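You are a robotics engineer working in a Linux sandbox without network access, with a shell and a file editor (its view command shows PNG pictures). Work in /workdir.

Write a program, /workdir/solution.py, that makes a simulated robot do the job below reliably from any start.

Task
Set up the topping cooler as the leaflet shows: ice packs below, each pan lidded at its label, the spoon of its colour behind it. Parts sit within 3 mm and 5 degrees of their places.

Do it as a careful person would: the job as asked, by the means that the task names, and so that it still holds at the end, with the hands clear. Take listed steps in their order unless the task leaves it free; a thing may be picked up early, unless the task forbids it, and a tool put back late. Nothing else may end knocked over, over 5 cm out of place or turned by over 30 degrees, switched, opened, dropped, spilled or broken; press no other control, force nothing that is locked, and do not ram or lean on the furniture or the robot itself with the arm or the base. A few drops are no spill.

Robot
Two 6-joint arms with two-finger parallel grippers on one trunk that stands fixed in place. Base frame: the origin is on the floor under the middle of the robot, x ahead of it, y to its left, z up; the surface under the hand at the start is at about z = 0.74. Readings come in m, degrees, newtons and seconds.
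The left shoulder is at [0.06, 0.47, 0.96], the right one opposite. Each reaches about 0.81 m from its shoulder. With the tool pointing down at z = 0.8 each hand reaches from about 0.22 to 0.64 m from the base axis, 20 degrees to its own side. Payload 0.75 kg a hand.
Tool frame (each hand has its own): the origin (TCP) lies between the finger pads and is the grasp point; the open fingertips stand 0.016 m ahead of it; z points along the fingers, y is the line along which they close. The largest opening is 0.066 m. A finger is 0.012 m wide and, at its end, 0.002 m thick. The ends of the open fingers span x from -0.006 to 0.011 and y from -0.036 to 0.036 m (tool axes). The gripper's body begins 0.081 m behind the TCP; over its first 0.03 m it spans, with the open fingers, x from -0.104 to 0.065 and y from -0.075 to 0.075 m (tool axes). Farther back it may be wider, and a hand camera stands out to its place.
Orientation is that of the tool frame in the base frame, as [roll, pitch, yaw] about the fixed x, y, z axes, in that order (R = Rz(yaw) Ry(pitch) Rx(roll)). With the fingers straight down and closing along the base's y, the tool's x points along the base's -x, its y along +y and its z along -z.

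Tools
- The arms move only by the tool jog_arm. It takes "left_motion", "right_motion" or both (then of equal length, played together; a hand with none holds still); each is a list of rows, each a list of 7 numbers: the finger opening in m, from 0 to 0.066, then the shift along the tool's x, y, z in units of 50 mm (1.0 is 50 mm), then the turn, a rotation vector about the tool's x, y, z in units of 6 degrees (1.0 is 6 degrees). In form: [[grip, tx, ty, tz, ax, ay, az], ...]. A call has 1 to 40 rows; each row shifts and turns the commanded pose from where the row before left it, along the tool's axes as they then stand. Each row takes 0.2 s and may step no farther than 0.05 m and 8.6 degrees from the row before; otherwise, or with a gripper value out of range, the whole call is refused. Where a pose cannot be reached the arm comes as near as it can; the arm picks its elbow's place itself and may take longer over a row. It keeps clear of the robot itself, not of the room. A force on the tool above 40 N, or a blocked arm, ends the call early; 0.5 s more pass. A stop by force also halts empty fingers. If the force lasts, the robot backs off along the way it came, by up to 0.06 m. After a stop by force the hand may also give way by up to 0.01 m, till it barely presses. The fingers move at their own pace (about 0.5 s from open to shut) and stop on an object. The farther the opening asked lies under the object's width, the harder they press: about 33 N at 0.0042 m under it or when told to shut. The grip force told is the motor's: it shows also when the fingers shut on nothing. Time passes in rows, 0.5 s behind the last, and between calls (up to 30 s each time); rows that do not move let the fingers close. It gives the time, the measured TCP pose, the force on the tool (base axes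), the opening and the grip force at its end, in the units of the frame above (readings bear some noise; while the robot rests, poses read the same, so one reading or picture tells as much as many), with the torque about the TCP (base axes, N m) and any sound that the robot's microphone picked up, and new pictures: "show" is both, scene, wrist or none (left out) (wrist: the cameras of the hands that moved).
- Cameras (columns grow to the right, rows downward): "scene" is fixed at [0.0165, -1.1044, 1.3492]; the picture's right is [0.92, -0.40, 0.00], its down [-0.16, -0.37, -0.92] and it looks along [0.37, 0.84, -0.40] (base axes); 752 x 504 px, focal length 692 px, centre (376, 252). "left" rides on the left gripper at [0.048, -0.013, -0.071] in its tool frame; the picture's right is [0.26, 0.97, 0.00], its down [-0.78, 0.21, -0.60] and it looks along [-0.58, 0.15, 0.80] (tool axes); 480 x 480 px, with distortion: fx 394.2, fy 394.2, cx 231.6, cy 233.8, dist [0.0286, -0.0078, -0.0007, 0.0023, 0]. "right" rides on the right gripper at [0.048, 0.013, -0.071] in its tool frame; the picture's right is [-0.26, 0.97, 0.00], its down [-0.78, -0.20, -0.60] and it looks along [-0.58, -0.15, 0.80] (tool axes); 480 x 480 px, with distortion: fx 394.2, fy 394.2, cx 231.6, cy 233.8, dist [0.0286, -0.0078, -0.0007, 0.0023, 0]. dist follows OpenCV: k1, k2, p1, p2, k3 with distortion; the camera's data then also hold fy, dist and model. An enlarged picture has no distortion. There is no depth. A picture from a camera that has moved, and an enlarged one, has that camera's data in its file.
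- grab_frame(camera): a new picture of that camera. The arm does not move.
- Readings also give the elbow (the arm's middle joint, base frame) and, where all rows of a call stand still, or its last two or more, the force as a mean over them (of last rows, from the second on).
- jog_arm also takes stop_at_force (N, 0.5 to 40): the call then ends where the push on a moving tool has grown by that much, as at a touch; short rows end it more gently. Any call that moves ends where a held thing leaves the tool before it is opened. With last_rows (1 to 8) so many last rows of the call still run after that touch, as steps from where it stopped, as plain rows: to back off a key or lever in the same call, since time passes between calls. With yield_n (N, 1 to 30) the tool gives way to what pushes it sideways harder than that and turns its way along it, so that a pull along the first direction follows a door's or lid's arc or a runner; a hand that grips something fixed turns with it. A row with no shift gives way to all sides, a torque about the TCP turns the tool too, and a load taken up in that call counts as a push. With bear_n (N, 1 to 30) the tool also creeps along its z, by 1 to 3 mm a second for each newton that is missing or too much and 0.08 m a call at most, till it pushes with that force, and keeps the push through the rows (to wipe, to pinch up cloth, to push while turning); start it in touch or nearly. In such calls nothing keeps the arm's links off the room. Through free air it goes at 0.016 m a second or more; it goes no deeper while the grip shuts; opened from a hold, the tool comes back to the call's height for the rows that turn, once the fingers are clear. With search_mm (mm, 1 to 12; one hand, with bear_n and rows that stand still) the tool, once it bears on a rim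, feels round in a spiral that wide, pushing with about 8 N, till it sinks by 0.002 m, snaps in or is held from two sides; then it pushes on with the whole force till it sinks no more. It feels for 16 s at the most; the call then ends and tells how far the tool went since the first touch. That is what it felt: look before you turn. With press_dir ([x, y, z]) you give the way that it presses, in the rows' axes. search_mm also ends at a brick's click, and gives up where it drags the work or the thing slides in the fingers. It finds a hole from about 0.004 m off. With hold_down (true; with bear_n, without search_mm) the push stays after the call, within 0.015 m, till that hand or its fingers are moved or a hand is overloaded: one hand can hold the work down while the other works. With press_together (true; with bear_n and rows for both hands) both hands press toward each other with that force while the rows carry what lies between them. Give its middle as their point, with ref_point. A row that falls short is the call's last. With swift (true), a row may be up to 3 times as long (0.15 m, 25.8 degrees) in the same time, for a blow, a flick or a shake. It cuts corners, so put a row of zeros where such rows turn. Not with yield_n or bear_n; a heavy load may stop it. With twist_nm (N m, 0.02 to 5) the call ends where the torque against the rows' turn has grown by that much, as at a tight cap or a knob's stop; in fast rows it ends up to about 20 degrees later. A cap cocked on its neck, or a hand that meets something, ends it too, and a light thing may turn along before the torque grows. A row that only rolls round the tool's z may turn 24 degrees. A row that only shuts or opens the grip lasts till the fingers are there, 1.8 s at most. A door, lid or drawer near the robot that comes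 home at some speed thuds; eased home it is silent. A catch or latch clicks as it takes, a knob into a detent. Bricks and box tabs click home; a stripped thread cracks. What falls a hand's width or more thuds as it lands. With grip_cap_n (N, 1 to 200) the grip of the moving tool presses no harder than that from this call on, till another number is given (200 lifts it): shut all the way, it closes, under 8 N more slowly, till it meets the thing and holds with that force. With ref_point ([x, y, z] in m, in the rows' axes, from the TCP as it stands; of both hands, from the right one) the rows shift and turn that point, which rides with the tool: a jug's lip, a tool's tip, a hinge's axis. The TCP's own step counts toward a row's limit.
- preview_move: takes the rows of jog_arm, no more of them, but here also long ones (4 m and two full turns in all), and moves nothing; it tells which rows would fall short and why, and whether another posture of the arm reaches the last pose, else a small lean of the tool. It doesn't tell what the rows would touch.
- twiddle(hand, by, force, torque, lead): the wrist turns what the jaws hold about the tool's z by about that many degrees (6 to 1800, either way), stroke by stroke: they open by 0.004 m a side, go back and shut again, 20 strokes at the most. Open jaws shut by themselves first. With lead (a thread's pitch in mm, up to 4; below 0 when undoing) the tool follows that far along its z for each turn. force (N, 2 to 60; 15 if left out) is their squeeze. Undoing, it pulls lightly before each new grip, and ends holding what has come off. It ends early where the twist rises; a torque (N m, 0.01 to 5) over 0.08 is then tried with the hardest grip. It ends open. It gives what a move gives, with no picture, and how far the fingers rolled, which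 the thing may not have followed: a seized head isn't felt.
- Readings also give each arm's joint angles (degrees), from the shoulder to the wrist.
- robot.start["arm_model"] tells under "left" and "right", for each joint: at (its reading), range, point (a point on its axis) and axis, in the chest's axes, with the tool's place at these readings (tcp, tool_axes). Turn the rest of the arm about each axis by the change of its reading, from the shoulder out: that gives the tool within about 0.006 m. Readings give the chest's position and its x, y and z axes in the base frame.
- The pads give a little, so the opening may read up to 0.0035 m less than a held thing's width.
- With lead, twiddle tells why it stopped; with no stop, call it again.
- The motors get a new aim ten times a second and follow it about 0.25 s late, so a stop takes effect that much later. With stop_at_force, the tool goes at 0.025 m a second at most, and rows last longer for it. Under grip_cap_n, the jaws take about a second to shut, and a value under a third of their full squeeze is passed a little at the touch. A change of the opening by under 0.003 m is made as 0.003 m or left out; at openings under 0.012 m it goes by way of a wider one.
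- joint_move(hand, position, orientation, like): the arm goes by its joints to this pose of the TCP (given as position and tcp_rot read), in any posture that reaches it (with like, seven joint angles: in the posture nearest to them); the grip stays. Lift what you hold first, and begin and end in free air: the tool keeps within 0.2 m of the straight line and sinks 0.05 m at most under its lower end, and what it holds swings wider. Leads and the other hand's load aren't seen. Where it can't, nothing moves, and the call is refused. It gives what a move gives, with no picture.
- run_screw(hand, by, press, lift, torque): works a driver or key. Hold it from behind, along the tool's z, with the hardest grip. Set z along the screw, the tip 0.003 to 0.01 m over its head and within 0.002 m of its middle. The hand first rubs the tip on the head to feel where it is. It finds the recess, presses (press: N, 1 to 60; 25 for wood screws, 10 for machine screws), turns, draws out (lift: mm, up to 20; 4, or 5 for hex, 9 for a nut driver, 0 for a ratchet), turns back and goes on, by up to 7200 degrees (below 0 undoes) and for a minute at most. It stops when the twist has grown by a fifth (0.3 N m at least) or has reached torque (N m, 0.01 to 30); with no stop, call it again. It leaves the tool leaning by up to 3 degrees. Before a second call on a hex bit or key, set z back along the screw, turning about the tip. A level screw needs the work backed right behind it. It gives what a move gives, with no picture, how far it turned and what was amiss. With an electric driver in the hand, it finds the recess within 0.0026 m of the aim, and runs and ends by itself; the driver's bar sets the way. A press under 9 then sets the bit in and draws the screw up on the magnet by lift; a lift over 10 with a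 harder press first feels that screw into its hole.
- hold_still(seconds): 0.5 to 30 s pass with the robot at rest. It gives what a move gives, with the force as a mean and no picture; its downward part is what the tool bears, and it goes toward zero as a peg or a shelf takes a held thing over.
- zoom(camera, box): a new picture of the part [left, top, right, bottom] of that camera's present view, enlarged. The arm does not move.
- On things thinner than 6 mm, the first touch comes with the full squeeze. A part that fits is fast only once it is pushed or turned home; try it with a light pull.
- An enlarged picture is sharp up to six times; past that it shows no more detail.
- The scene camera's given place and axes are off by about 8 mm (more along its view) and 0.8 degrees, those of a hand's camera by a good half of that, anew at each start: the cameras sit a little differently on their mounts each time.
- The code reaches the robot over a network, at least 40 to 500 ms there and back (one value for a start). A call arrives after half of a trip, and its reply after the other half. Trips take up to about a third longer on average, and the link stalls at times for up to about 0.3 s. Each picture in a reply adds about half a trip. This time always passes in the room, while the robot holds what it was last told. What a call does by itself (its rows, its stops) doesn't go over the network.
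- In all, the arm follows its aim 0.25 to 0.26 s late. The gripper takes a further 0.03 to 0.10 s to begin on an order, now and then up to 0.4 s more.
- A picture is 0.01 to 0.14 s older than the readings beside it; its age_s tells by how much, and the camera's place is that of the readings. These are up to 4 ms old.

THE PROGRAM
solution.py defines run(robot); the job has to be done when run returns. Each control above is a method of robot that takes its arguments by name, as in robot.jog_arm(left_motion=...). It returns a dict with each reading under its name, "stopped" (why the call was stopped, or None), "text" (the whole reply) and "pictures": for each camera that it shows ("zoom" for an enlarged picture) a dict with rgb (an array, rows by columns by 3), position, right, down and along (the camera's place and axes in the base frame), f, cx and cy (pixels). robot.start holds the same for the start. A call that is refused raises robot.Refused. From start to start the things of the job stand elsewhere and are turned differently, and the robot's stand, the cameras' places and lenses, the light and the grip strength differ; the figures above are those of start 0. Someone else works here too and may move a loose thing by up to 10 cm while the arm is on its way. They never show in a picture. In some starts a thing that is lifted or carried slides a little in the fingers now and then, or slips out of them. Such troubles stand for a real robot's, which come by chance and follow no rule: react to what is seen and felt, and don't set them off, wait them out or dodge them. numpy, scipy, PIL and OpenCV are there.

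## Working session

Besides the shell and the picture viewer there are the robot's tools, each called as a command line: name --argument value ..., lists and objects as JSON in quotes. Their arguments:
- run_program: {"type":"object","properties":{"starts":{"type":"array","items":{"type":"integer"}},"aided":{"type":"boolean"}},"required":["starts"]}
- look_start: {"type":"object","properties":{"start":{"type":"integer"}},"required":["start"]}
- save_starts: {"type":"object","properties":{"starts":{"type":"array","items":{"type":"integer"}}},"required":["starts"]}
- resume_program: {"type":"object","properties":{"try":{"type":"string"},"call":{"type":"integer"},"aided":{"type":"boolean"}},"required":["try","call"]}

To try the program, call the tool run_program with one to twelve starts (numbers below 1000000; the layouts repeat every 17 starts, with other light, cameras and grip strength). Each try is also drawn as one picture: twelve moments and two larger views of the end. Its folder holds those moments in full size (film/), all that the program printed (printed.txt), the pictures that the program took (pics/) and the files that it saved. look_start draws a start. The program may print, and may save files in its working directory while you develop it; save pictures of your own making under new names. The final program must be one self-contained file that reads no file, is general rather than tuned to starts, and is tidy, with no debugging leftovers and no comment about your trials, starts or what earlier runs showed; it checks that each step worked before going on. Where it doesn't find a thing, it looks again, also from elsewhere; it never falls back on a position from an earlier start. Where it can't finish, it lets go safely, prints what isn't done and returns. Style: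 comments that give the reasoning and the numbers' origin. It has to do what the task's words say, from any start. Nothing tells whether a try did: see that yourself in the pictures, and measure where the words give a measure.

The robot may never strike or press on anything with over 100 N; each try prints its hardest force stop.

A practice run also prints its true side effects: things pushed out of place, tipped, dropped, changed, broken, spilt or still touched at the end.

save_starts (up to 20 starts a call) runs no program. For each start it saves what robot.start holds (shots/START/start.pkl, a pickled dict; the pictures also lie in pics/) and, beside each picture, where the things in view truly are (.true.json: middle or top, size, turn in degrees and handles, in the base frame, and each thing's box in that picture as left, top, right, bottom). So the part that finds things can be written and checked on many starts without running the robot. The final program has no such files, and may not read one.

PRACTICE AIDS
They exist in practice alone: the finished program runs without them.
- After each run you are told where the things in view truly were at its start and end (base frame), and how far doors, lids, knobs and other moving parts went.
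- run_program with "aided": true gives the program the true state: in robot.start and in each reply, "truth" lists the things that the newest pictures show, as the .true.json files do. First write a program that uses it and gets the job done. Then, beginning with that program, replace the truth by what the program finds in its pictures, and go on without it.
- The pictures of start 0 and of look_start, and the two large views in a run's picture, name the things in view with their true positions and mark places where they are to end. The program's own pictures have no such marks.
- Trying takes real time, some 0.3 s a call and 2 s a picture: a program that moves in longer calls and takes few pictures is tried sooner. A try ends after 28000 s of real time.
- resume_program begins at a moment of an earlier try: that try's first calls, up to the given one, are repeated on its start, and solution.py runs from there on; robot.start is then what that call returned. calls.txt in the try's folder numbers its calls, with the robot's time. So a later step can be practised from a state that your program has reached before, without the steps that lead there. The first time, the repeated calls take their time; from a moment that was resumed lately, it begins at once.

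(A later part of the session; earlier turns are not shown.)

```bash
cd /workdir; cat src/p9a_hands.py src/p9b_job.py
```

```text
# ---------------------------------------------------------------------------- taking and placing

# How a part may lie off its grip, along and about the tool's axes: the flat pads square it up, but
# it can swing about the line between them, and slide along them.
GRIPPED = sigmas(np.array([1.5, 1, 1.5]), np.array([1.2, 3, 1.2]))
SLID = sigmas(np.array([6, 1, 6]), np.array([1.5, 9, 1.5]))
HOVER = 1.2 * MM    # a part is let go this far over its place, where nothing rubs while it is lined up


def measure(world, views, thing, *doubts):
    """Measure a thing afresh, granting it the first of the doubts, or a later one if that fits
    clearly better.  They hold about the TCP if it is held, else in level axes.

    False, with nothing changed, if it does not show there; None if it is out of sight.
    """
    before, needed, outcome, hidden = world.belief.snapshot(), 0, None, True
    about = inv(thing.estimate.value) if thing.in_hand() else pose(rotation=thing.pose()[:3, :3].T)
    old, trace = thing.estimate.value, []
    for doubt in doubts:
        world.belief.forget(thing.estimate, doubt, about, keep=1)
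        fits = [fit for fit in (world.fit(view, thing, learn=True) for view in views) if fit]
        trace.append([(fit.count, round(fit.support, 2)) for fit in fits])
        hidden = hidden and not fits
        if any(fit.support > SUPPORT[thing.kind] for fit in fits):
            counts, supports = np.array([(fit.count, fit.support) for fit in fits]).T
            score = np.average(supports, weights=np.sqrt(counts))
            if score > needed:
                # With more freedom some more edges are met by chance, the more so the fewer there are.
                needed, outcome = score + 0.03 + 0.4 / np.sqrt(counts.sum()), world.belief.snapshot()
        world.belief.restore(before)
    world.belief.restore(outcome or before)
    log('    see', *[v.camera for v in views], thing.name, *trace, (between(old, thing.estimate.value) / sigmas(1, 1)).round(1))
    return None if hidden else outcome is not None


def apart(A, B):
    """Distance and angle between two poses."""
    step = between(A, B)
    return np.linalg.norm(step[:3]), np.linalg.norm(step[3:])


def pictures(world, arm, thing, both):
    """The hand's picture; with both, also the scene camera's of the thing, which sees it from the side."""
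    views = [world.picture(arm.name)]
    return views + [world.picture('scene', apply(thing.pose(), thing.shape.middle), 0.24)] if both else views


def look_at_holder(world, views, holder):
    """Measure the cooler or the stand; it is loose, too, and may have been nudged or moved."""
    if measure(world, views[::-1], holder, standing(0.3, 0.08), standing(4, 2)) is False:
        raise Lost(holder)


def look_at_part(world, arm, thing, share, both=False):
    """Measure a part that is not held, after what it stands in."""
    views, doubts = pictures(world, arm, thing, both), (standing(2, 2) * share, standing(7, 7))
    if thing.holder:
        look_at_holder(world, views, thing.holder)
        doubts = sigmas(1.5, 2) * share, sigmas(4, 8)
    if not measure(world, views, thing, *doubts):
        raise Lost(thing)


def look_at_load(world, arm, share, cooler=None):
    """Measure the part in the fingers, and with it the cooler, so that the arm's errors cancel."""
    thing, views = arm.load, pictures(world, arm, arm.load, cooler)
    if cooler:
        look_at_holder(world, views, cooler)
        for placed in [t for t in world.things if t.holder is cooler]:
            measure(world, views[:1], placed, np.zeros(6))
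    if measure(world, views, thing, GRIPPED * share, SLID / 2, SLID) is False:
        raise Trouble(f'the {thing.name} does not show in the fingers')


def descend(world, arm, over, start, end):
    """Go down from one height to another in stages, lest the hand stray or lean on something."""
    for height in np.linspace(start, end, int((start - end) / (13 * MM)) + 2)[1:]:
        if world.settle(arm, over(height), 1.6 * MM, 3) > 4 * MM and world.settle(arm, over(height), 3 * MM, 2) > 4 * MM:
            raise Trouble(f'something is in the way of the {arm.name} hand')


def take(world, thing, stance):
    """Pick a part up.  False, with the hand over its place, if it is not as the plan had it."""
    arm, grip = stance.arm, stance.grip

    def over(height):
        return shifted(thing.pose() @ grip.tool, UP * height)

    def as_planned(share):
        look_at_part(world, arm, thing, share)
        distance, angle = apart(stance.thing, thing.pose())
        return distance < 6 * MM and angle < 6 * DEG

    world.home(world.other(arm))
    world.set_fingers(arm, grip.opening)
    world.travel(arm, arm.ik(over(LOOK), np.sign(stance.joints[4])))
    if not as_planned(1):
        return False
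    world.settle(arm, over(NEAR), 2 * MM)
    if not as_planned(0.4):
        return False
    world.settle(arm, over(NEAR), 1.6 * MM)
    descend(world, arm, over, NEAR, 0)
    look_at_part(world, arm, thing, 0.4)
    world.settle(arm, over(0), 1.6 * MM, 3)
    world.set_fingers(arm, 0)
    log('    gripped', round(arm.opening / MM, 1))
    # The pads give by up to 3.5 mm; a part that is gripped askew reads wider.
    if not grip.width - 6 * MM < arm.opening < (grip.width + grip.opening) / 2:
        world.set_fingers(arm, grip.opening)
        raise Lost(thing, 'was missed by the fingers')
    # The fingers have centred the part between them.
    tool = arm.tool()
    centring = tool[:3, 1] * ((tool[:3, 3] - over(0)[:3, 3]) @ tool[:3, 1])
    lift = ENTRY[thing.kind][0] * MM if thing.holder else 0.03
    world.hand_over(thing, arm, sigmas(0.3, 0.3), shifted(thing.pose(), centring))
    world.slide(arm, shifted(tool, UP * lift))
    look_at_load(world, arm, 1)
    log('    in hand', (between(grip.tool, inv(thing.estimate.value)) / sigmas(1, 1)).round(1))
    return True


def let_go(world, arm, grip, holder):
    """Open the fingers, as wide as there is room, and rise clear."""
    obstacles, kind = world.obstacles(), arm.load.kind
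    world.hand_over(arm.load, holder, sigmas(0.5, 0.5))
    roomy = world.distances(arm.body(arm.true_joints(), grip.opening)[0], obstacles, floor=False).min() > 3 * MM
    if kind == 'spoon' and holder:
        # It stands on a round tip, and only friction on the slot's back rim keeps it from tipping
        # sideways.  So the fingers first guide it, with 1.2 mm of play, till it has sunk against that.
        world.set_fingers(arm, grip.width + 2.4 * MM)
        world.robot.hold_still(seconds=1)
    world.set_fingers(arm, grip.opening if roomy else grip.width + SLACK)
    start = arm.tool()
    world.slide(arm, shifted(start, UP * NEAR), 8 * MM)
    world.slide(arm, shifted(start, UP * LOOK))


def put(world, thing, stance, cooler):
    """Set a held part down: in the cooler, or with None on the counter."""
    arm = thing.holder
    local = inv(cooler.pose()) @ stance.thing if cooler else None

    def goal():
        return cooler.pose() @ local if cooler else stance.thing

    def over(height):
        # A spoon's tip is at its front face; it is aimed 2 mm back, toward the slot's middle.
        back = np.clip((height - 0.04) / 0.015, 0, 1) * 2 * MM * (thing.kind == 'spoon')
        return shifted(goal() @ pose((back, 0, 0)), UP * height) @ inv(thing.estimate.value)

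    high, low = np.array(ENTRY[thing.kind] if cooler else (30, 12)) * MM
    world.travel(arm, arm.ik(over(high), np.sign(stance.joints[4])))
    look_at_load(world, arm, 0.4, cooler)
    if cooler:
        world.settle(arm, over((high + low) / 2), 2 * MM)
        world.settle(arm, over(low), 1.5 * MM, 4)
        look_at_load(world, arm, 0.2, cooler)
    world.settle(arm, over(low), (1.2 if cooler else 2) * MM, 12)
    # What is learnt while the part may rub on its guides does not hold for the way back.
    bias = arm.bias
    try:
        descend(world, arm, over, low, HOVER)
        for _ in range(3 if cooler else 0):
            world.settle(arm, over(HOVER), 1.0 * MM, 5)
            look_at_load(world, arm, 0.2, cooler)
            log('    hover', (between(goal(), thing.pose()) / sigmas(1, 1)).round(1))
            if world.settle(arm, over(HOVER), 1.3 * MM, 0) < 1.3 * MM:
                break
    finally:
        arm.bias = bias
    let_go(world, arm, stance.grip, cooler)
    # The part has sunk onto its place.
    T = thing.pose()
    if cooler is None:
        flat = T[:3, :3] @ goal()[:3, :3].T
        T = pose(T[:3, 3], rot_z(np.arctan2(flat[1, 0], flat[0, 0])) @ goal()[:3, :3])
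    world.hand_over(thing, cooler, sigmas(0.5, 0.5), shifted(T, UP * (goal()[2, 3] - T[2, 3])))


# ---------------------------------------------------------------------------- the job

def match_colours(shares):
    """The order of the three colours that suits three sightings best; None if one is unclear."""
    if None in shares:
        return None
    order = max(itertools.permutations(COLOURS), key=lambda o: sum(s[c] for s, c in zip(shares, o)))
    return order if all(s[c] > 0.3 for s, c in zip(shares, order)) else None


class Job:
    def __init__(self, robot):
        self.world = World(robot)
        self.cooler, self.views, self.steps, self.plan = None, [], [], None

    # ---- getting to know the counter

    def look_again(self, attempt):
        """New pictures of the whole counter, from other places with each attempt."""
        self.views = []
        for arm in self.world.arms.values():
            self.world.home(self.world.other(arm))
            self.views += look_round(self.world, arm, (0, 0.06, -0.05)[attempt % 3])
            self.world.home(arm)

    def insist(self, what, find):
        """The result of find() on the pictures at hand, or else on new ones."""
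        for attempt in (1, 2, None):
            found = find()
            if found:
                return found
            if attempt is None:
                raise Trouble(f'{what} cannot be found')
            self.look_again(attempt)

    def discover(self, kind, colour=None):
        thing = self.world.add(kind, colour, np.eye(4), sigmas(1, 1))
        self.insist(f'the {thing.name}', lambda: search(self.world, self.views, thing))
        return thing

    def survey(self):
        world = self.world
        self.look_again(0)
        for arm in world.arms.values():
            calibrate_mount(world, arm, [v for v in self.views if v.camera == arm.name])
        self.cooler = cooler = world.add('cooler', None, np.eye(4), sigmas(1, 1))
        ignorant = world.belief.snapshot()
        # Till the arms are calibrated, their pictures disagree by centimetres.
        self.insist('the cooler', lambda: any(search(world, [v for v in self.views if v.camera == name], cooler)
                                              for name in world.arms))
        close = []
        for arm in world.arms.values():
            close += look_at_cooler(world, arm, cooler)
            world.home(arm)
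        calibrate_arms(world, cooler, self.views + close, ignorant)
        for width in (0.7, 0.3):
            measure(world, [world.picture('scene', cooler.pose()[:3, 3], width)], cooler, np.zeros(6))

        self.discover('leaflet')
        frame = self.discover('frame')
        pans = {colour: self.discover('pan', colour) for colour in COLOURS}
        ice = [self.discover('ice pack') for _ in range(2)]
        stand = self.discover('stand')
        lids = [self.discover('lid') for _ in range(3)]
        spoons = self.find_spoons(stand)
        world.ceiling = TABLE

        # The coloured bands lie 12 mm over and under a label's middle.
        places = (-PITCH, 0, PITCH)
        bands = [np.array([(-90.7, y + k, z) for k in range(-28, 29, 7) for z in (33, 57)]) * MM for y in places]
        labels = self.insist("the labels' colours", lambda: match_colours(
            [colour_at(world, self.views + close, apply(cooler.pose(), band)) for band in bands]))
        log('labels', labels)

        def seat(x, y, z, yaw=0):
            return pose(np.array([x, y, z]) * MM, rot_z(yaw * DEG))

        def nearest_first(things):
            return sorted(things, key=lambda t: t.pose()[0, 3])

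        self.steps = ([(t, seat(WELL, y, FLOOR, 90)) for t, y in zip(nearest_first(ice), (-58, 58))]
                      + [(frame, seat(WELL, 0, LEDGE, 90))]
                      + [(pans[c], seat(WELL, y, LEDGE - 22)) for c, y in zip(labels, places)]
                      + [(t, seat(WELL, y, LEDGE + 32)) for t, y in zip(nearest_first(lids), places)]
                      + [(spoons[c], seat(SLOTS, y, SLOT_FLOOR)) for c, y in zip(labels, places)])

    def find_spoons(self, stand):
        """The spoons stand in the three slots of their stand, 5 mm up, and lean back by 5 degrees."""
        world = self.world
        yaw = yaw_of(stand.pose())
        if np.cos(yaw) < 0:     # the stand looks the same from both sides; the spoons face the robot
            world.hand_over(stand, None, standing(1, 0.5), stand.pose() @ HALF_TURN)
        slots = [stand.pose() @ pose(np.array([x - 1.7, 0, 5]) * MM, rot_y(5 * DEG)) for x in (-45, 0, 45)]
        handle = np.array([(0, y, z) for y in (-2, 0, 2) for z in range(60, 125, 6)]) * MM
        colours = self.insist("the spoons' colours", lambda: match_colours(
            [colour_at(world, self.views, apply(T, handle)) for T in slots]))
        log('spoons', colours)
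        spoons = {colour: world.add('spoon', colour, T, sigmas(1, 1)) for colour, T in zip(colours, slots)}
        for spoon in spoons.values():
            world.hand_over(spoon, stand, sigmas(1, 1.5))
        return spoons

    # ---- when something goes wrong

    def back_off(self):
        """Bring hands that are down among the things straight up, and give stopped arms a known command."""
        world = self.world
        for arm in world.arms.values():
            for height in (0.05, 0.02):
                above = shifted(arm.tool(), UP * height)
                if arm.tool()[2, 3] < 0.97 and arm.reach(above, arm.bend()) is not None:
                    world.slide(arm, above)
                    break
            if not arm.synced:
                world.synchronise(arm)

    def find_again(self, thing):
        """Look for a lost thing: from where the hands are, then from all round."""
        world = self.world
        last = thing.pose()
        if thing.holder:
            world.hand_over(thing, None, sigmas(1, 1))
        # Till it is found it may be anywhere, so the hands stay over its height.
        world.ceiling = TABLE + thing.shape.bounds[1, 2] + 0.01
        try:
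            if not search(world, [world.picture(name) for name in world.arms], thing):
                self.look_again(0)
                self.insist(f'the {thing.name}', lambda: search(world, self.views, thing))
        finally:
            world.ceiling = TABLE
        log('FOUND', thing.name, last[:3, 3], thing.pose()[:3, 3])

    # ---- one part

    def error(self, thing, seat):
        """How far a part is from its seat."""
        middle = pose(thing.shape.middle)
        return min((apart(self.cooler.pose() @ seat @ turn @ middle, thing.pose() @ middle)
                    for turn in (np.eye(4), HALF_TURN)), key=lambda e: e[1])

    def seated(self, thing, seat):
        distance, angle = self.error(thing, seat)
        log('  off seat', round(distance / MM, 1), round(angle / DEG, 1), apply(inv(self.cooler.pose()) @ thing.pose() - seat, thing.shape.middle) / MM, 'TRUE', true_error(self, thing, seat))
        return thing.holder is self.cooler and distance < 2.8 * MM and angle < 4.5 * DEG

    def fetch(self, thing, seat, attempt):
        targets = releases(thing.kind, self.cooler.pose() @ seat)
        self.plan = grasp, give, final = Planner(self.world, thing).plan(targets, 3 * attempt)
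        mark(self, thing, grasp, give, final)
        take(self.world, thing, grasp)

    def deliver(self, thing, seat):
        """Put the held part on its seat, or on a spot on the way there."""
        world, (grasp, give, final) = self.world, self.plan
        planner, arm = Planner(world, thing), thing.holder
        if final:
            targets = releases(thing.kind, self.cooler.pose() @ seat)
            stances = planner.revise(grasp.grip, targets, ENTRY[thing.kind][0] * MM)
        else:
            stances = planner.revise(grasp.grip, [(give.thing, 0)], LOOK)
        if not stances:
            final, stances = False, planner.revise(grasp.grip, [(T, 0) for T in planner.spots()], LOOK)
        if not stances:
            raise Trouble(f'there is no place for the {thing.name}')
        put(world, thing, stances[0], self.cooler if final else None)
        look_at_part(world, arm, thing, 1, both=final)

    def bring(self, thing, seat):
        for attempt in range(14):
            try:
                if not thing.in_hand():
                    self.fetch(thing, seat, attempt)
                if thing.in_hand():
                    self.deliver(thing, seat)
                if self.seated(thing, seat):
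                    return
            except Trouble as trouble:
                print(f'{trouble}; trying again')
                self.back_off()
                if isinstance(trouble, Lost):
                    self.find_again(trouble.thing)
        raise Trouble(f'the {thing.name} could not be seated')

    def work(self):
        while self.steps:
            self.bring(*self.steps[0])
            self.steps.pop(0)
        for arm in self.world.arms.values():
            self.world.home(arm)


def run(robot):
    job = Job(robot)
    try:
        job.survey()
        job.work()
    except (Trouble, robot.Refused) as trouble:
        print('Not finished:', trouble)
```

```bash
cd /workdir; cat dev/hooks.py dev/e8.py dev/e11.py dev/lib.py dev/sum.sh dev/t18.py; ls runs
```

```text
# ======== development hooks (not part of the final program)
import pickle, time, sys, os, types, traceback
np.set_printoptions(precision=3, suppress=True, linewidth=170)
LOG = open('log.txt', 'w')
def say(*a):
    print(*a, file=LOG, flush=True)
log = say
_m = types.ModuleType('soln'); sys.modules['soln'] = _m
for _c in (Job, World, Arm, Thing, Belief, Unknown, Shape, View, Reading, Grip, Stance):
    _c.__module__ = 'soln'; setattr(_m, _c.__name__, _c)
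class Loader(pickle.Unpickler):
    def find_class(s, module, name):
        return globals()[name] if name in ('Job','World','Arm','Thing','Belief','Unknown','Shape','View','Reading','Grip','Stance') else super().find_class(module, name)
    def persistent_load(s, key): return s.robot if key == 'robot' else SHAPES[key[6:]] if key.startswith('shape:') else [] if key == 'views' else {}
class Saver(pickle.Pickler):
    def persistent_id(s, o):
        if isinstance(o, Recorder): return 'robot'
        if isinstance(o, Shape): return 'shape:' + [k for k, v in SHAPES.items() if v is o][0]
        if o is s.job.views: return 'views'
        if any(o is a.skins for a in s.job.world.arms.values()): return 'skins'
def save_state(job, name):
    os.makedirs('state', exist_ok=True)
    keep, job.world.scene_picture = job.world.scene_picture, None
    p = Saver(open(f'state/{name}.pkl', 'wb')); p.job = job; p.dump(job); job.world.scene_picture = keep
def mark(job, thing, a, b, final):
    def d(s):
        T = s.arm.fk(s.joints); return f"c={s.cost:.1f} tilt={np.arccos(-T[2,2])/DEG:.0f}{'F' if T[2,0]>0 else ''} q={(s.joints/DEG).round().astype(int)}"
    R = job.world.robot; save_state(job, f'leg{R.n:04d}')
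    say(f"LEG call {R.n} t={R.last['time_s']:.0f} {thing.name} {a.arm.name} g={a.grip.cost:.1f} at {a.thing[:3,3]} {d(a)} -> {'seat' if final else 'spot'} {b.thing[:3,3]} {d(b)}")
def draw(world, view):
    im = np.clip(view.image, 0, 255).astype(np.uint8)
    for t in world.things:
        if t.kind == 'leaflet': continue
        M = inv(world.camera(view.camera, view.readings)) @ t.pose(view.readings)
        for u in edge_samples(t.shape, view, M, world.visibility(view, t), 5).pixel:
            cv2.circle(im, tuple(u.round().astype(int)), 0, (255, 0, 255) if t.in_hand() else (0, 255, 0), -1)
    return im
class Recorder:
    def __init__(s, robot):
        s.r = robot; s.start = robot.start; s.Refused = robot.Refused; s.n = 0; s.calls = []; s.truth = robot.start.get('truth'); s.last = robot.start; s.job = None; s.view = None
    def flush(s):
        if s.view is not None and s.job.world.ceiling == TABLE:
            os.makedirs('ov', exist_ok=True)
            cv2.imwrite(f'ov/{s.n:04d}.png', draw(s.job.world, s.view)[..., ::-1])
        s.view = None
    def __getattr__(s, name):
        f = getattr(s.r, name)
        def call(**kw):
            s.flush(); s.n += 1
            try: reply = f(**kw)
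            except s.Refused as e:
                say('REFUSED', s.n, name, e); s.calls.append((name, kw, None)); raise
            keep = {k: v for k, v in reply.items() if k != 'text' or reply.get('stopped')}
            keep['pictures'] = {c: {**p, 'rgb': cv2.imencode('.png', p['rgb'])[1]} for c, p in (reply.get('pictures') or {}).items()}
            s.calls.append((name, kw, keep))
            if reply.get('truth'): s.truth = reply['truth']
            if 'left_position' in reply: s.last = reply
            if reply.get('stopped'): say('STOPPED', s.n, reply['text'][:300])
            for line in reply['text'].split('\n'):
                if 'sound' in line.lower() or 'heard' in line.lower(): say('SOUND', s.n, line)
            return reply
        return call
    def save(s): s.flush(); pickle.dump((s.start, s.calls), open('calls.pkl', 'wb'))
_picture = World.picture
def picture(self, *a, **k):
    view = _picture(self, *a, **k); R = self.robot
    if isinstance(R, Recorder) and R.job:
        R.view = view
        if self.ceiling == TABLE: save_state(R.job, f'pic{R.n:04d}'); say('   picture', R.n, view.camera)
    return view
World.picture = picture
_print = print
def print(*a, **k):
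    if 'file' not in k: say('PRINT', *a)
    _print(*a, **k)
_job_init = Job.__init__
def job_init(self, robot):
    _job_init(self, robot); robot.job = self
Job.__init__ = job_init
plain_run = run
def run(robot):
    R = Recorder(robot); t0 = time.time()
    try: plain_run(R)
    except Exception: print(traceback.format_exc())
    finally: R.save(); say('END', R.n, R.last['time_s'], time.time() - t0)
def resumed(robot, folder, name, body):
    R = Recorder(robot); R.start = pickle.load(open(f'/workdir/runs/{folder}/calls.pkl', 'rb'))[0]; R.n = int(name[3:]); R.last = {'time_s': 0}
    L = Loader(open(f'/workdir/runs/{folder}/state/{name}.pkl', 'rb')); L.robot = R; R.job = L.load(); t0 = time.time()
    try: body(R, R.job, R.job.world)
    except Exception: print(traceback.format_exc())
    finally: R.save(); say('END', R.n, R.last['time_s'], time.time() - t0)
def truth_of(R, word):
    return [(t['centre'], t['yaw'], t['tilt']) for t in R.truth or [] if word in t['name']]
NAMES = {'ice pack': 'ice pack', 'frame': 'pan frame', 'red pan': 'strawberry pan', 'blue pan': 'blueberry pan', 'brown pan': 'chocolate chip pan', 'lid': 'topping lid', 'red spoon': 'red topping spoon', 'blue spoon': 'blue topping spoon', 'brown spoon': 'brown topping spoon'}
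_note_truth = Recorder.flush
def flush(s):
    for t in s.truth or []:
        if t['name'] == 'topping cooler': s.__dict__['cooler_truth'] = t
    _note_truth(s)
Recorder.flush = flush
def true_error(job, thing, seat):
    R = job.world.robot; c = R.__dict__.get('cooler_truth')
    if not c: return None
    C = on_table(*c['centre'][:2], (c['yaw'] + 90) * DEG); want = apply(C @ seat, thing.shape.middle)
    ts = [t for t in R.truth or [] if t['name'] == NAMES[thing.name]]
    if not ts: return None
    t = min(ts, key=lambda t: np.linalg.norm(t['centre'] - want))
    return ((t['centre'] - want) / MM).round(1), t['yaw'], t['tilt']
def body(R, job, W):
    L, Rt = W.arms['left'], W.arms['right']; sp = L.load
    for yaw in (-90, -45, 0):
        P = pose((0.33, 0.0, 0.93), rot_z(yaw * DEG))
        T = P @ inv(sp.estimate.value)
        q = next((q for q in (L.reach(T, 1), L.reach(T, -1)) if q is not None), None)
        say('spoon', yaw, q)
        if q is None: continue
        W.home(Rt); W.travel(L, q)
        W.picture('scene', apply(sp.pose(), (0, 0, 0.065)), 0.16)
        W.picture('left')
        for heading in (60, 90, 120):
            for tilt in (55, 50, 60):
                T = W.aim(Rt, apply(sp.pose(), (0, 0, 0.065)), (heading + 180) * DEG, -tilt * DEG, 0.2)
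                q = next((q for q in (Rt.reach(T, 1), Rt.reach(T, -1)) if q is not None), None)
                if q is not None and W.try_travel(Rt, q):
                    W.picture('right'); W.picture('right', apply(sp.pose(), (0, 0, 0.065)), 0.15); W.picture('right', apply(sp.pose(), (0, 0, 0.03)), 0.075); say('view', yaw, heading, tilt); break
def run(robot): resumed(robot, '019_start0', 'pic0067', body)
"""offline helpers: loads src as one module"""
import glob,pickle,sys,json,time,os
exec(''.join(open(f).read() for f in sorted(glob.glob('/workdir/src/p[1-9]*.py'))))
np.set_printoptions(precision=3, suppress=True, linewidth=170)
log=print
class Fake:
    class Refused(Exception): pass
    def __init__(s,start): s.start=start
def shot(n): return pickle.load(open(f'/workdir/shots/{n}/start.pkl','rb'))
def calls(run,start=None):
    f=glob.glob(f'/workdir/runs/{run:03d}_*/calls.pkl')[0]
    st,cs=pickle.load(open(f,'rb'))
    for name,kw,r in cs:
        if r:
            for p in r['pictures'].values(): p['rgb']=cv2.imdecode(p['rgb'],-1)
    return st,cs
def save(ims,fn,cols=3):
    h=max(i.shape[0] for i in ims);w=max(i.shape[1] for i in ims);rows=(len(ims)+cols-1)//cols;M=np.zeros((rows*h,cols*w,3),np.uint8)
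    for k,i in enumerate(ims): M[k//cols*h:k//cols*h+i.shape[0],k%cols*w:k%cols*w+i.shape[1]]=np.clip(i,0,255) if i.ndim==3 else np.clip(i,0,255)[...,None]
    cv2.imwrite(fn,M[...,::-1])
def overlay(view,items,scale=1,visible=None):
    im=cv2.resize(np.clip(view.image,0,255).astype(np.uint8),None,fx=scale,fy=scale,interpolation=cv2.INTER_CUBIC)
    for it in items:
        S,M=it[:2];vis=it[2] if len(it)>2 else (lambda p:np.ones(len(p),bool));col=it[3] if len(it)>3 else (0,255,0)
        for u in edge_samples(S,view,M,vis,4).pixel: cv2.circle(im,tuple(((u+.5)*scale-.5).round().astype(int)),0 if scale<2 else 1,col,-1)
    return im
KIND={'ice pack':('ice pack',None,0),'pan frame':('frame',None,0),'strawberry pan':('pan','red',90),'blueberry pan':('pan','blue',90),'chocolate chip pan':('pan','brown',90),'topping lid':('lid',None,90),'red topping spoon':('spoon','red',90),'blue topping spoon':('spoon','blue',90),'brown topping spoon':('spoon','brown',90),'spoon drying stand':('stand',None,90),'topping cooler':('cooler',None,90)}
def truth_pose(t):
    kind,colour,dy=KIND.get(t['name'],('leaflet',None,90) if 'leaflet' in t['name'] else (None,None,0))
    if kind is None: return None
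    R=rot_z((t['yaw']+dy)*DEG)
    if kind=='spoon':
        R=R@rot_y(t['tilt']*DEG); return kind,colour,pose(np.array(t['centre'])-R[:,2]*0.065,R)
    return kind,colour,pose([t['centre'][0],t['centre'][1],t['centre'][2]-t['size'][2]/2],R)
def layout(n):
    out=[]
    for f in glob.glob(f'/workdir/shots/{n}/pics/*.true.json'):
        for t in json.load(open(f))['things']:
            p=truth_pose(t)
            if p and not any(p[0]==o[0] and np.linalg.norm(p[2][:3,3]-o[2][:3,3])<0.005 for o in out): out.append(p)
    if not any(o[0]=='cooler' for o in out): out.append(('cooler',None,on_table(.544,{9:.02,16:-.03}[n],0)))
    return out
def calls(run,start):
    f=glob.glob(f'/workdir/runs/{run:03d}_start{start}/calls.pkl')[0]
    st,cs=pickle.load(open(f,'rb'))
    for name,kw,r in cs:
        if r:
            for p in r['pictures'].values(): p['rgb']=cv2.imdecode(p['rgb'],-1)
    return st,cs
def replay(run,start):
    st,cs=calls(run,start);W=World(Fake(st));views=[]
    for k,(name,kw,r) in enumerate(cs):
        if not r: continue
        if 'left_position' in r:
            for a in W.arms.values(): a.note(r)
        for c,p in r['pictures'].items():
            c=kw.get('camera',c)
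            if c in W.arms: W.arms[c].note_picture(p)
            v=View(p,c,W.readings());v.truth=r.get('truth');v.call=k+1;views.append(v)
    return W,views
import copy
SUPPORT=globals().get('SUPPORT') or {k:0.25 for k in SHAPES}
def fingers(W,views):
    for name,arm in W.arms.items():
        vs=[v for v in views if v.camera==name]
        m=copy.copy(vs[0]);m.image=np.mean([v.image for v in vs[:4]],0)
        S=draw_fingers(vs[0].readings[name].opening);model=lambda:inv(arm.mount.value)
        M,cov=W.belief.expect(model,[arm.mount])
        f=fit_edges(S,m,M,cov,lambda p:np.ones(len(p),bool))
        W.belief.fuse(model,[arm.mount],f.pose,f.information)
def calibrated(run,s,n=None):
    W,views=replay(run,s);fingers(W,views)
    T=[T for k,c,T in layout(s%17) if k=='cooler'][0]
    c=W.add('cooler',None,T,sigmas(np.array([20,20,1.2]),np.array([.15,.15,4])))
    for v in views[::-1]:
        for a in W.arms.values(): a.unsettle(0)
        f=W.fit(v,c)
        if f and f.support>.25 and f.count>100: W.belief.fuse(*W.relation(v,c),f.pose,f.information)
    for a in W.arms.values(): a.unsettle(0)
    W.fix=c.pose()@inv(T)
    return W,views
class Loader(pickle.Unpickler):
    def find_class(s, module, name):
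        return globals()[name] if module=='soln' else super().find_class(module, name)
    def persistent_load(s, key): return s.robot if key == 'robot' else SHAPES[key[6:]] if key.startswith('shape:') else [] if key == 'views' else {}
def state(run,start,name,st=None):
    L=Loader(open(f'/workdir/runs/{run:03d}_start{start}/state/{name}.pkl','rb'));L.robot=Fake(st);return L.load()
def commands(st,cs):
    """per jog call: (n, arm, command joints per row, joints after, reply)"""
    W=World(Fake(st));cmd={n:a.command.copy() for n,a in W.arms.items()};out=[]
    for k,(name,kw,r) in enumerate(cs):
        if not r: continue
        if 'left_position' in r:
            for a in W.arms.values(): a.note(r)
        if name=='joint_move': cmd[kw['hand']]=pose(kw['position'],Rotation.from_euler('xyz',kw['orientation'],degrees=True).as_matrix())
        if name=='jog_arm':
            for n,a in W.arms.items():
                if n+'_motion' in kw:
                    qs=[]
                    for row in kw[n+'_motion']:
                        cmd[n]=cmd[n]@pose(np.array(row[1:4])*.05,rot(np.array(row[4:])*6*DEG));qs.append(a.ik(cmd[n],np.sign(a.joints[4])))
                    out.append((k+1,n,qs,a.joints.copy(),r))
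    return out
#!/bin/bash
for d in /workdir/runs/$1_*; do echo "=== $d"; grep -E "^LEG|off seat|PRINT|STOPPED|SOUND|REFUSED|FOUND|END|Error" $d/log.txt | sed -E 's/ g=[0-9.]+//; s/ q=\[[^]]*\]//g; s/array//; s/  +/ /g' | grep -vE "off seat [0-9]{2,3}\.[0-9] " | cut -c1-${2:-150}; done
from lib import *
import lib
lib.log=lambda *a:0
def world(s):
    W=World(Fake(shot(s)));W.ceiling=TABLE;L=layout(s)
    if not any(k=='stand' for k,_,_ in L):
        T=[T for k,c,T in L if (k,c)==('spoon','red')][0];y=np.arctan2(T[1,0],T[0,0]);L.append(('stand',None,on_table(T[0,3],T[1,3],y)@pose((0.0017,0,0))))
    for k,c,T in L: W.add(k,c,T,sigmas(1,1))
    c=[t for t in W.things if t.kind=='cooler'][0];W.add('leaflet',None,on_table(c.pose()[0,3]+.275,c.pose()[1,3]-.1,0),sigmas(1,1))
    for a in W.arms.values(): a.joints=a.ik(pose((0.30,0.44*a.side,1.17),lean(0,10*DEG)),1)
    return W,c
def desc(s):
    T=s.arm.fk(s.joints);return f"c={s.cost:.1f} tilt={np.arccos(-T[2,2])/DEG:.0f}{'F' if T[2,0]>0 else ''} q={(s.joints/DEG).round().astype(int)}"
if __name__=='__main__':
  for s in map(int,sys.argv[1:]):
    W,c=world(s);C=c.pose();P=lambda x,y,z,yaw=0:C@pose(np.array([x,y,z])*MM,rot_z(yaw*DEG))
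    get=lambda k,col=None:[t for t in W.things if t.kind==k and t.colour==col]
    Y=dict(red=79,blue=0,brown=-79)
    ice=sorted(get('ice pack'),key=lambda t:t.pose()[0,3]);lids=sorted(get('lid'),key=lambda t:t.pose()[0,3])
    jobs=[(ice[0],P(-14,-58,12,90)),(ice[1],P(-14,58,12,90)),(get('frame')[0],P(-14,0,58,90))]+[(get('pan',k)[0],P(-14,y,36)) for k,y in Y.items()]+[(t,P(-14,y,90)) for t,y in zip(lids,Y.values())]+[(get('spoon',k)[0],P(76,Y[k],12)) for k in('brown','red','blue')]
    print('== layout',s,C[:2,3])
    for t,T in jobs:
        tg=releases(t.kind,T)
        for n in range(4):
            t0=time.time()
            try: a,b,fin=Planner(W,t).plan(tg,3*n)
            except Trouble as e: print('   FAIL',e);break
            print(f"{t.name:11s} {a.arm.name:5s} g={a.grip.cost:.1f} {desc(a)} -> {'seat+%.0f/%.0f'%((b.thing[2,3]-T[2,3])/MM,min(np.linalg.norm(between(X,b.thing)[3:]) for X in (T,T@HALF_TURN))/DEG) if fin else b.thing[:2,3].round(2)} {desc(b)} {time.time()-t0:.1f}s")
            t.estimate.value=b.thing
            if fin: break
        t.estimate.value=T
002_start11
003_start11
004_start4
005_start13
006_start13
007_start8
008_start1
009_start0
010_start0
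010_start12
010_start3
011_start4
012_start0
013_start0
014_start0
015_start0
016_start0
017_start0
017_start5
018_start0
019_start0
020_start0
021_start0
022_start1
022_start2
022_start3
```

```bash
cd /workdir; cat dev/e8.py | head -30; echo ------; cat dev/e10.py; echo -----; dev/sum.sh 022 170 | head -120; ls runs/022_start2; cat runs/022_start2/printed.txt | head -30
```

```text
------
_work = Job.work
def work(self):
    self.steps = self.steps[-3:]
    _work(self)
Job.work = work
-----
=== /workdir/runs/022_start1
LEG call 49 t=120 ice pack right at [0.36 0.102 0.741] c=0.6 tilt=20F -> seat [ 0.531 -0.078 0.753] c=0.4 tilt=20F
 off seat 1.9 0.2 [-1.21 -0.429 -1.376] TRUE (([-1., -1., 0.]), 90.0, 0)
LEG call 94 t=196 ice pack left at [0.48 0.206 0.738] c=1.3 tilt=20F -> seat [0.528 0.038 0.752] c=1.4 tilt=20F
 off seat 1.3 1.0 [-0.673 0.56 -1.023] TRUE (([-1., 1., 0.]), 90.0, 0)
LEG call 143 t=262 frame left at [0.756 0.324 0.739] c=0.8 tilt=30F -> spot [0.4 0.2 0.74] c=0.6 tilt=30F
LEG call 177 t=311 frame left at [0.4 0.2 0.74] c=0.4 tilt=30F -> seat [ 0.529 -0.02 0.799] c=0.6 tilt=30F
 off seat 1.0 0.1 [ 0.229 -0.947 -0.215] TRUE (([ 0., -1., 0.]), -90.0, 0)
LEG call 213 t=357 brown pan right at [ 0.485 -0.307 0.741] c=0.3 tilt=20F -> seat [ 0.531 -0.099 0.777] c=0.3 tilt=20F
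 off seat 1.9 0.2 [-1.82 -0.286 -0.388] TRUE (([-2., -2., 0.]), -90.0, 0)
LEG call 268 t=425 blue pan right at [ 0.505 -0.201 0.741] c=1.5 tilt=0 -> spot [0.3 0. 0.74] c=0.4 tilt=0
LEG call 288 t=458 blue pan right at [ 0.3 -0. 0.741] c=0.4 tilt=30F -> seat [ 0.529 -0.021 0.777] c=0.8 tilt=30F
PRINT no clear way for the right arm; trying again
PRINT no clear way for the right arm; trying again
PRINT no clear way for the right arm; trying again
PRINT no clear way for the right arm; trying again
PRINT no clear way for the right arm; trying again
PRINT no clear way for the right arm; trying again
PRINT no clear way for the right arm; trying again
PRINT no clear way for the right arm; trying again
PRINT no clear way for the right arm; trying again
PRINT no clear way for the right arm; trying again
PRINT no clear way for the right arm; trying again
PRINT no clear way for the right arm; trying again
PRINT no clear way for the right arm; trying again
PRINT Not finished: the blue pan could not be seated
END 308 490.7 486.43285751342773
=== /workdir/runs/022_start2
LEG call 85 t=196 ice pack left at [0.427 0.279 0.74 ] c=0.4 tilt=30F -> seat [0.529 0.01 0.753] c=2.3 tilt=30F
 off seat 1.5 1.2 [ 0.858 -0.059 -1.199] TRUE (([ 0., -0., 0.]), 89.0, 0)
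LEG call 128 t=252 ice pack left at [0.54 0.319 0.739] c=0.3 tilt=10F -> seat [0.529 0.127 0.753] c=0.3 tilt=10F
 off seat 1.2 0.7 [ 0.752 -0.617 -0.724] TRUE (([0., 0., 0.]), -90.0, 0)
LEG call 155 t=285 frame left at [0.775 0.389 0.74 ] c=1.5 tilt=41F -> spot [0.35 0.2 0.74] c=0.7 tilt=41F
PRINT the frame does not show in the fingers; trying again
PRINT the frame does not show in the fingers; trying again
PRINT the frame does not show in the fingers; trying again
PRINT the frame does not show in the fingers; trying again
PRINT the frame does not show in the fingers; trying again
PRINT the frame does not show in the fingers; trying again
PRINT the frame does not show in the fingers; trying again
PRINT the frame does not show in the fingers; trying again
PRINT the frame does not show in the fingers; trying again
PRINT the frame does not show in the fingers; trying again
PRINT the frame does not show in the fingers; trying again
PRINT the frame does not show in the fingers; trying again
PRINT the frame does not show in the fingers; trying again
PRINT the frame does not show in the fingers; trying again
PRINT Not finished: the frame could not be seated
END 220 377.4 382.23759841918945
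=== /workdir/runs/022_start3
LEG call 49 t=122 ice pack left at [0.494 0.276 0.739] c=0.3 tilt=10F -> spot [0.4 0.2 0.74] c=0.3 tilt=10F
LEG call 70 t=172 ice pack left at [0.4 0.2 0.739] c=0.7 tilt=40F -> seat [0.583 0.006 0.765] c=10.1 tilt=31F
 off seat 7.2 11.9 [0.942 0.884 7.083] TRUE (([0., 1., 0.]), -90.0, 0)
LEG call 127 t=243 ice pack left at [0.586 0.008 0.761] c=3.4 tilt=27F -> spot [ 0.3 -0.12 0.74] c=0.4 tilt=30F
PRINT no clear way for the left arm; trying again
LEG call 128 t=250 ice pack left at [0.586 0.008 0.761] c=3.4 tilt=27F -> spot [ 0.3 -0.12 0.74] c=0.4 tilt=30F
PRINT no clear way for the left arm; trying again
LEG call 129 t=254 ice pack left at [0.586 0.008 0.761] c=3.4 tilt=27F -> spot [ 0.3 -0.12 0.74] c=0.4 tilt=30F
PRINT no clear way for the left arm; trying again
LEG call 130 t=260 ice pack left at [0.586 0.008 0.761] c=3.4 tilt=27F -> spot [ 0.3 -0.12 0.74] c=0.4 tilt=30F
 off seat 2.1 4.9 [-0.212 1.547 -1.458] TRUE (([0., 1., 0.]), -90.0, 0)
PRINT no hand can take the ice pack; trying again
PRINT no hand can take the ice pack; trying again
PRINT no hand can take the ice pack; trying again
PRINT no hand can take the ice pack; trying again
PRINT no hand can take the ice pack; trying again
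PRINT no hand can take the ice pack; trying again
PRINT no hand can take the ice pack; trying again
PRINT no hand can take the ice pack; trying again
PRINT Not finished: the ice pack could not be seated
END 139 279.5 363.58228635787964
calls.pkl
calls.txt
film
film.png
log.txt
ov
pics
printed.txt
solution.py
state
the frame does not show in the fingers; trying again
the frame does not show in the fingers; trying again
the frame does not show in the fingers; trying again
the frame does not show in the fingers; trying again
the frame does not show in the fingers; trying again
the frame does not show in the fingers; trying again
the frame does not show in the fingers; trying again
the frame does not show in the fingers; trying again
the frame does not show in the fingers; trying again
the frame does not show in the fingers; trying again
the frame does not show in the fingers; trying again
the frame does not show in the fingers; trying again
the frame does not show in the fingers; trying again
the frame does not show in the fingers; trying again
Not finished: the frame could not be seated
```

```bash
cd /workdir; grep -n -A32 "LEG call 155" runs/022_start2/log.txt | cut -c1-200; ls runs/022_start2/ov | tr '\n' ' '
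```

```text
193:LEG call 155 t=285 frame left g=8.7 at [0.775 0.389 0.74 ] c=1.5 tilt=41F q=[   0   68   43  -12   29 -151] -> spot [0.35 0.2  0.74] c=0.7 tilt=41F q=[-20  36 114 -70  41 -35]
194-      travel left 28 [  -0.   62.   45.  -10.   34. -153.] [-0.34  0.08  0.46 -0.34 -0.45  0.63]
195-   picture 158 left
196-    see left frame [(215, 0.82)] [(215, 0.82)] [-2.5 -0.4  0.9 -0.   0.  -0.1]
197-      settle [3.8 4.  5.  1.5] [-0.1  0.1  0.  -0.1  0.  -0.1]
198-   picture 163 left
199-    see left frame [(189, 0.82)] [(189, 0.82)] [ 0.1 -0.1 -0.  -0.  -0.  -0. ]
200-      settle [2.1 3.5 3.3 3.6 1.8 2.9 3.1 3.  2.7] [-0.1 -0.2  0.7 -0.2 -0.3  0.1]
201-      settle [4.  2.9 2.2 2.1] [-0.  -0.4  0.7 -0.1 -0.4  0. ]
202-      settle [4.2 0.6] [-0.  -0.5  1.  -0.1 -0.6  0.1]
203-   picture 176 left
204-    see left frame [(146, 0.75)] [(146, 0.73)] [-0.1  0.2  0.1 -0.  -0.  -0. ]
205-      settle [0.3] [-0.  -0.5  1.  -0.1 -0.6  0.1]
206-    gripped 13.5
207-   picture 179 left
208-    see left frame [(129, 0.06)] [(157, 0.09)] [(126, 0.29)] [0. 0. 0. 0. 0. 0.]
209-PRINT the frame does not show in the fingers; trying again
210-      travel left 44 [-20.  30. 114. -66.  43. -42.] [ 0.13  0.7  -0.9  -0.39  1.26  0.16]
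211-   picture 183 left
212-    see left frame [(109, 0.05)] [(155, 0.11)] [(130, 0.22)] [0. 0. 0. 0. 0. 0.]
213-PRINT the frame does not show in the fingers; trying again
214-      travel left 4 [-20.  30. 114. -66.  43. -42.] [-0.27 -0.35 -0.13 -0.19  0.41 -0.12]
215-   picture 186 left
216-    see left frame [(109, 0.05)] [(154, 0.07)] [(128, 0.12)] [0. 0. 0. 0. 0. 0.]
217-PRINT the frame does not show in the fingers; trying again
218-      travel left 4 [-20.  30. 114. -66.  43. -42.] [-0.02  0.05 -0.18 -0.03 -0.01 -0.42]
219-   picture 189 left
220-    see left frame [(109, 0.05)] [(142, 0.13)] [(142, 0.28)] [0. 0. 0. 0. 0. 0.]
221-PRINT the frame does not show in the fingers; trying again
222-      travel left 4 [-20.  30. 114. -66.  43. -42.] [-0.   -0.02 -0.43  0.25  0.02 -0.47]
223-   picture 192 left
224-    see left frame [(108, 0.04)] [(161, 0.11)] [(163, 0.07)] [0. 0. 0. 0. 0. 0.]
225-PRINT the frame does not show in the fingers; trying again
0088.png 0091.png 0094.png 0097.png 0100.png 0101.png 0105.png 0106.png 0115.png 0116.png 0122.png 0123.png 0127.png 0128.png 0131.png 0133.png 0137.png 0140.png 0142.png 0143.png 0146.png 0147.png 0149.png 0150.png 0154.png 0155.png 0158.png 0163.png 0176.png 0179.png 0183.png 0186.png 0189.png 0192.png 0195.png 0198.png 0201.png 0204.png 0207.png 0210.png 0213.png 0216.png 0219.png 
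```

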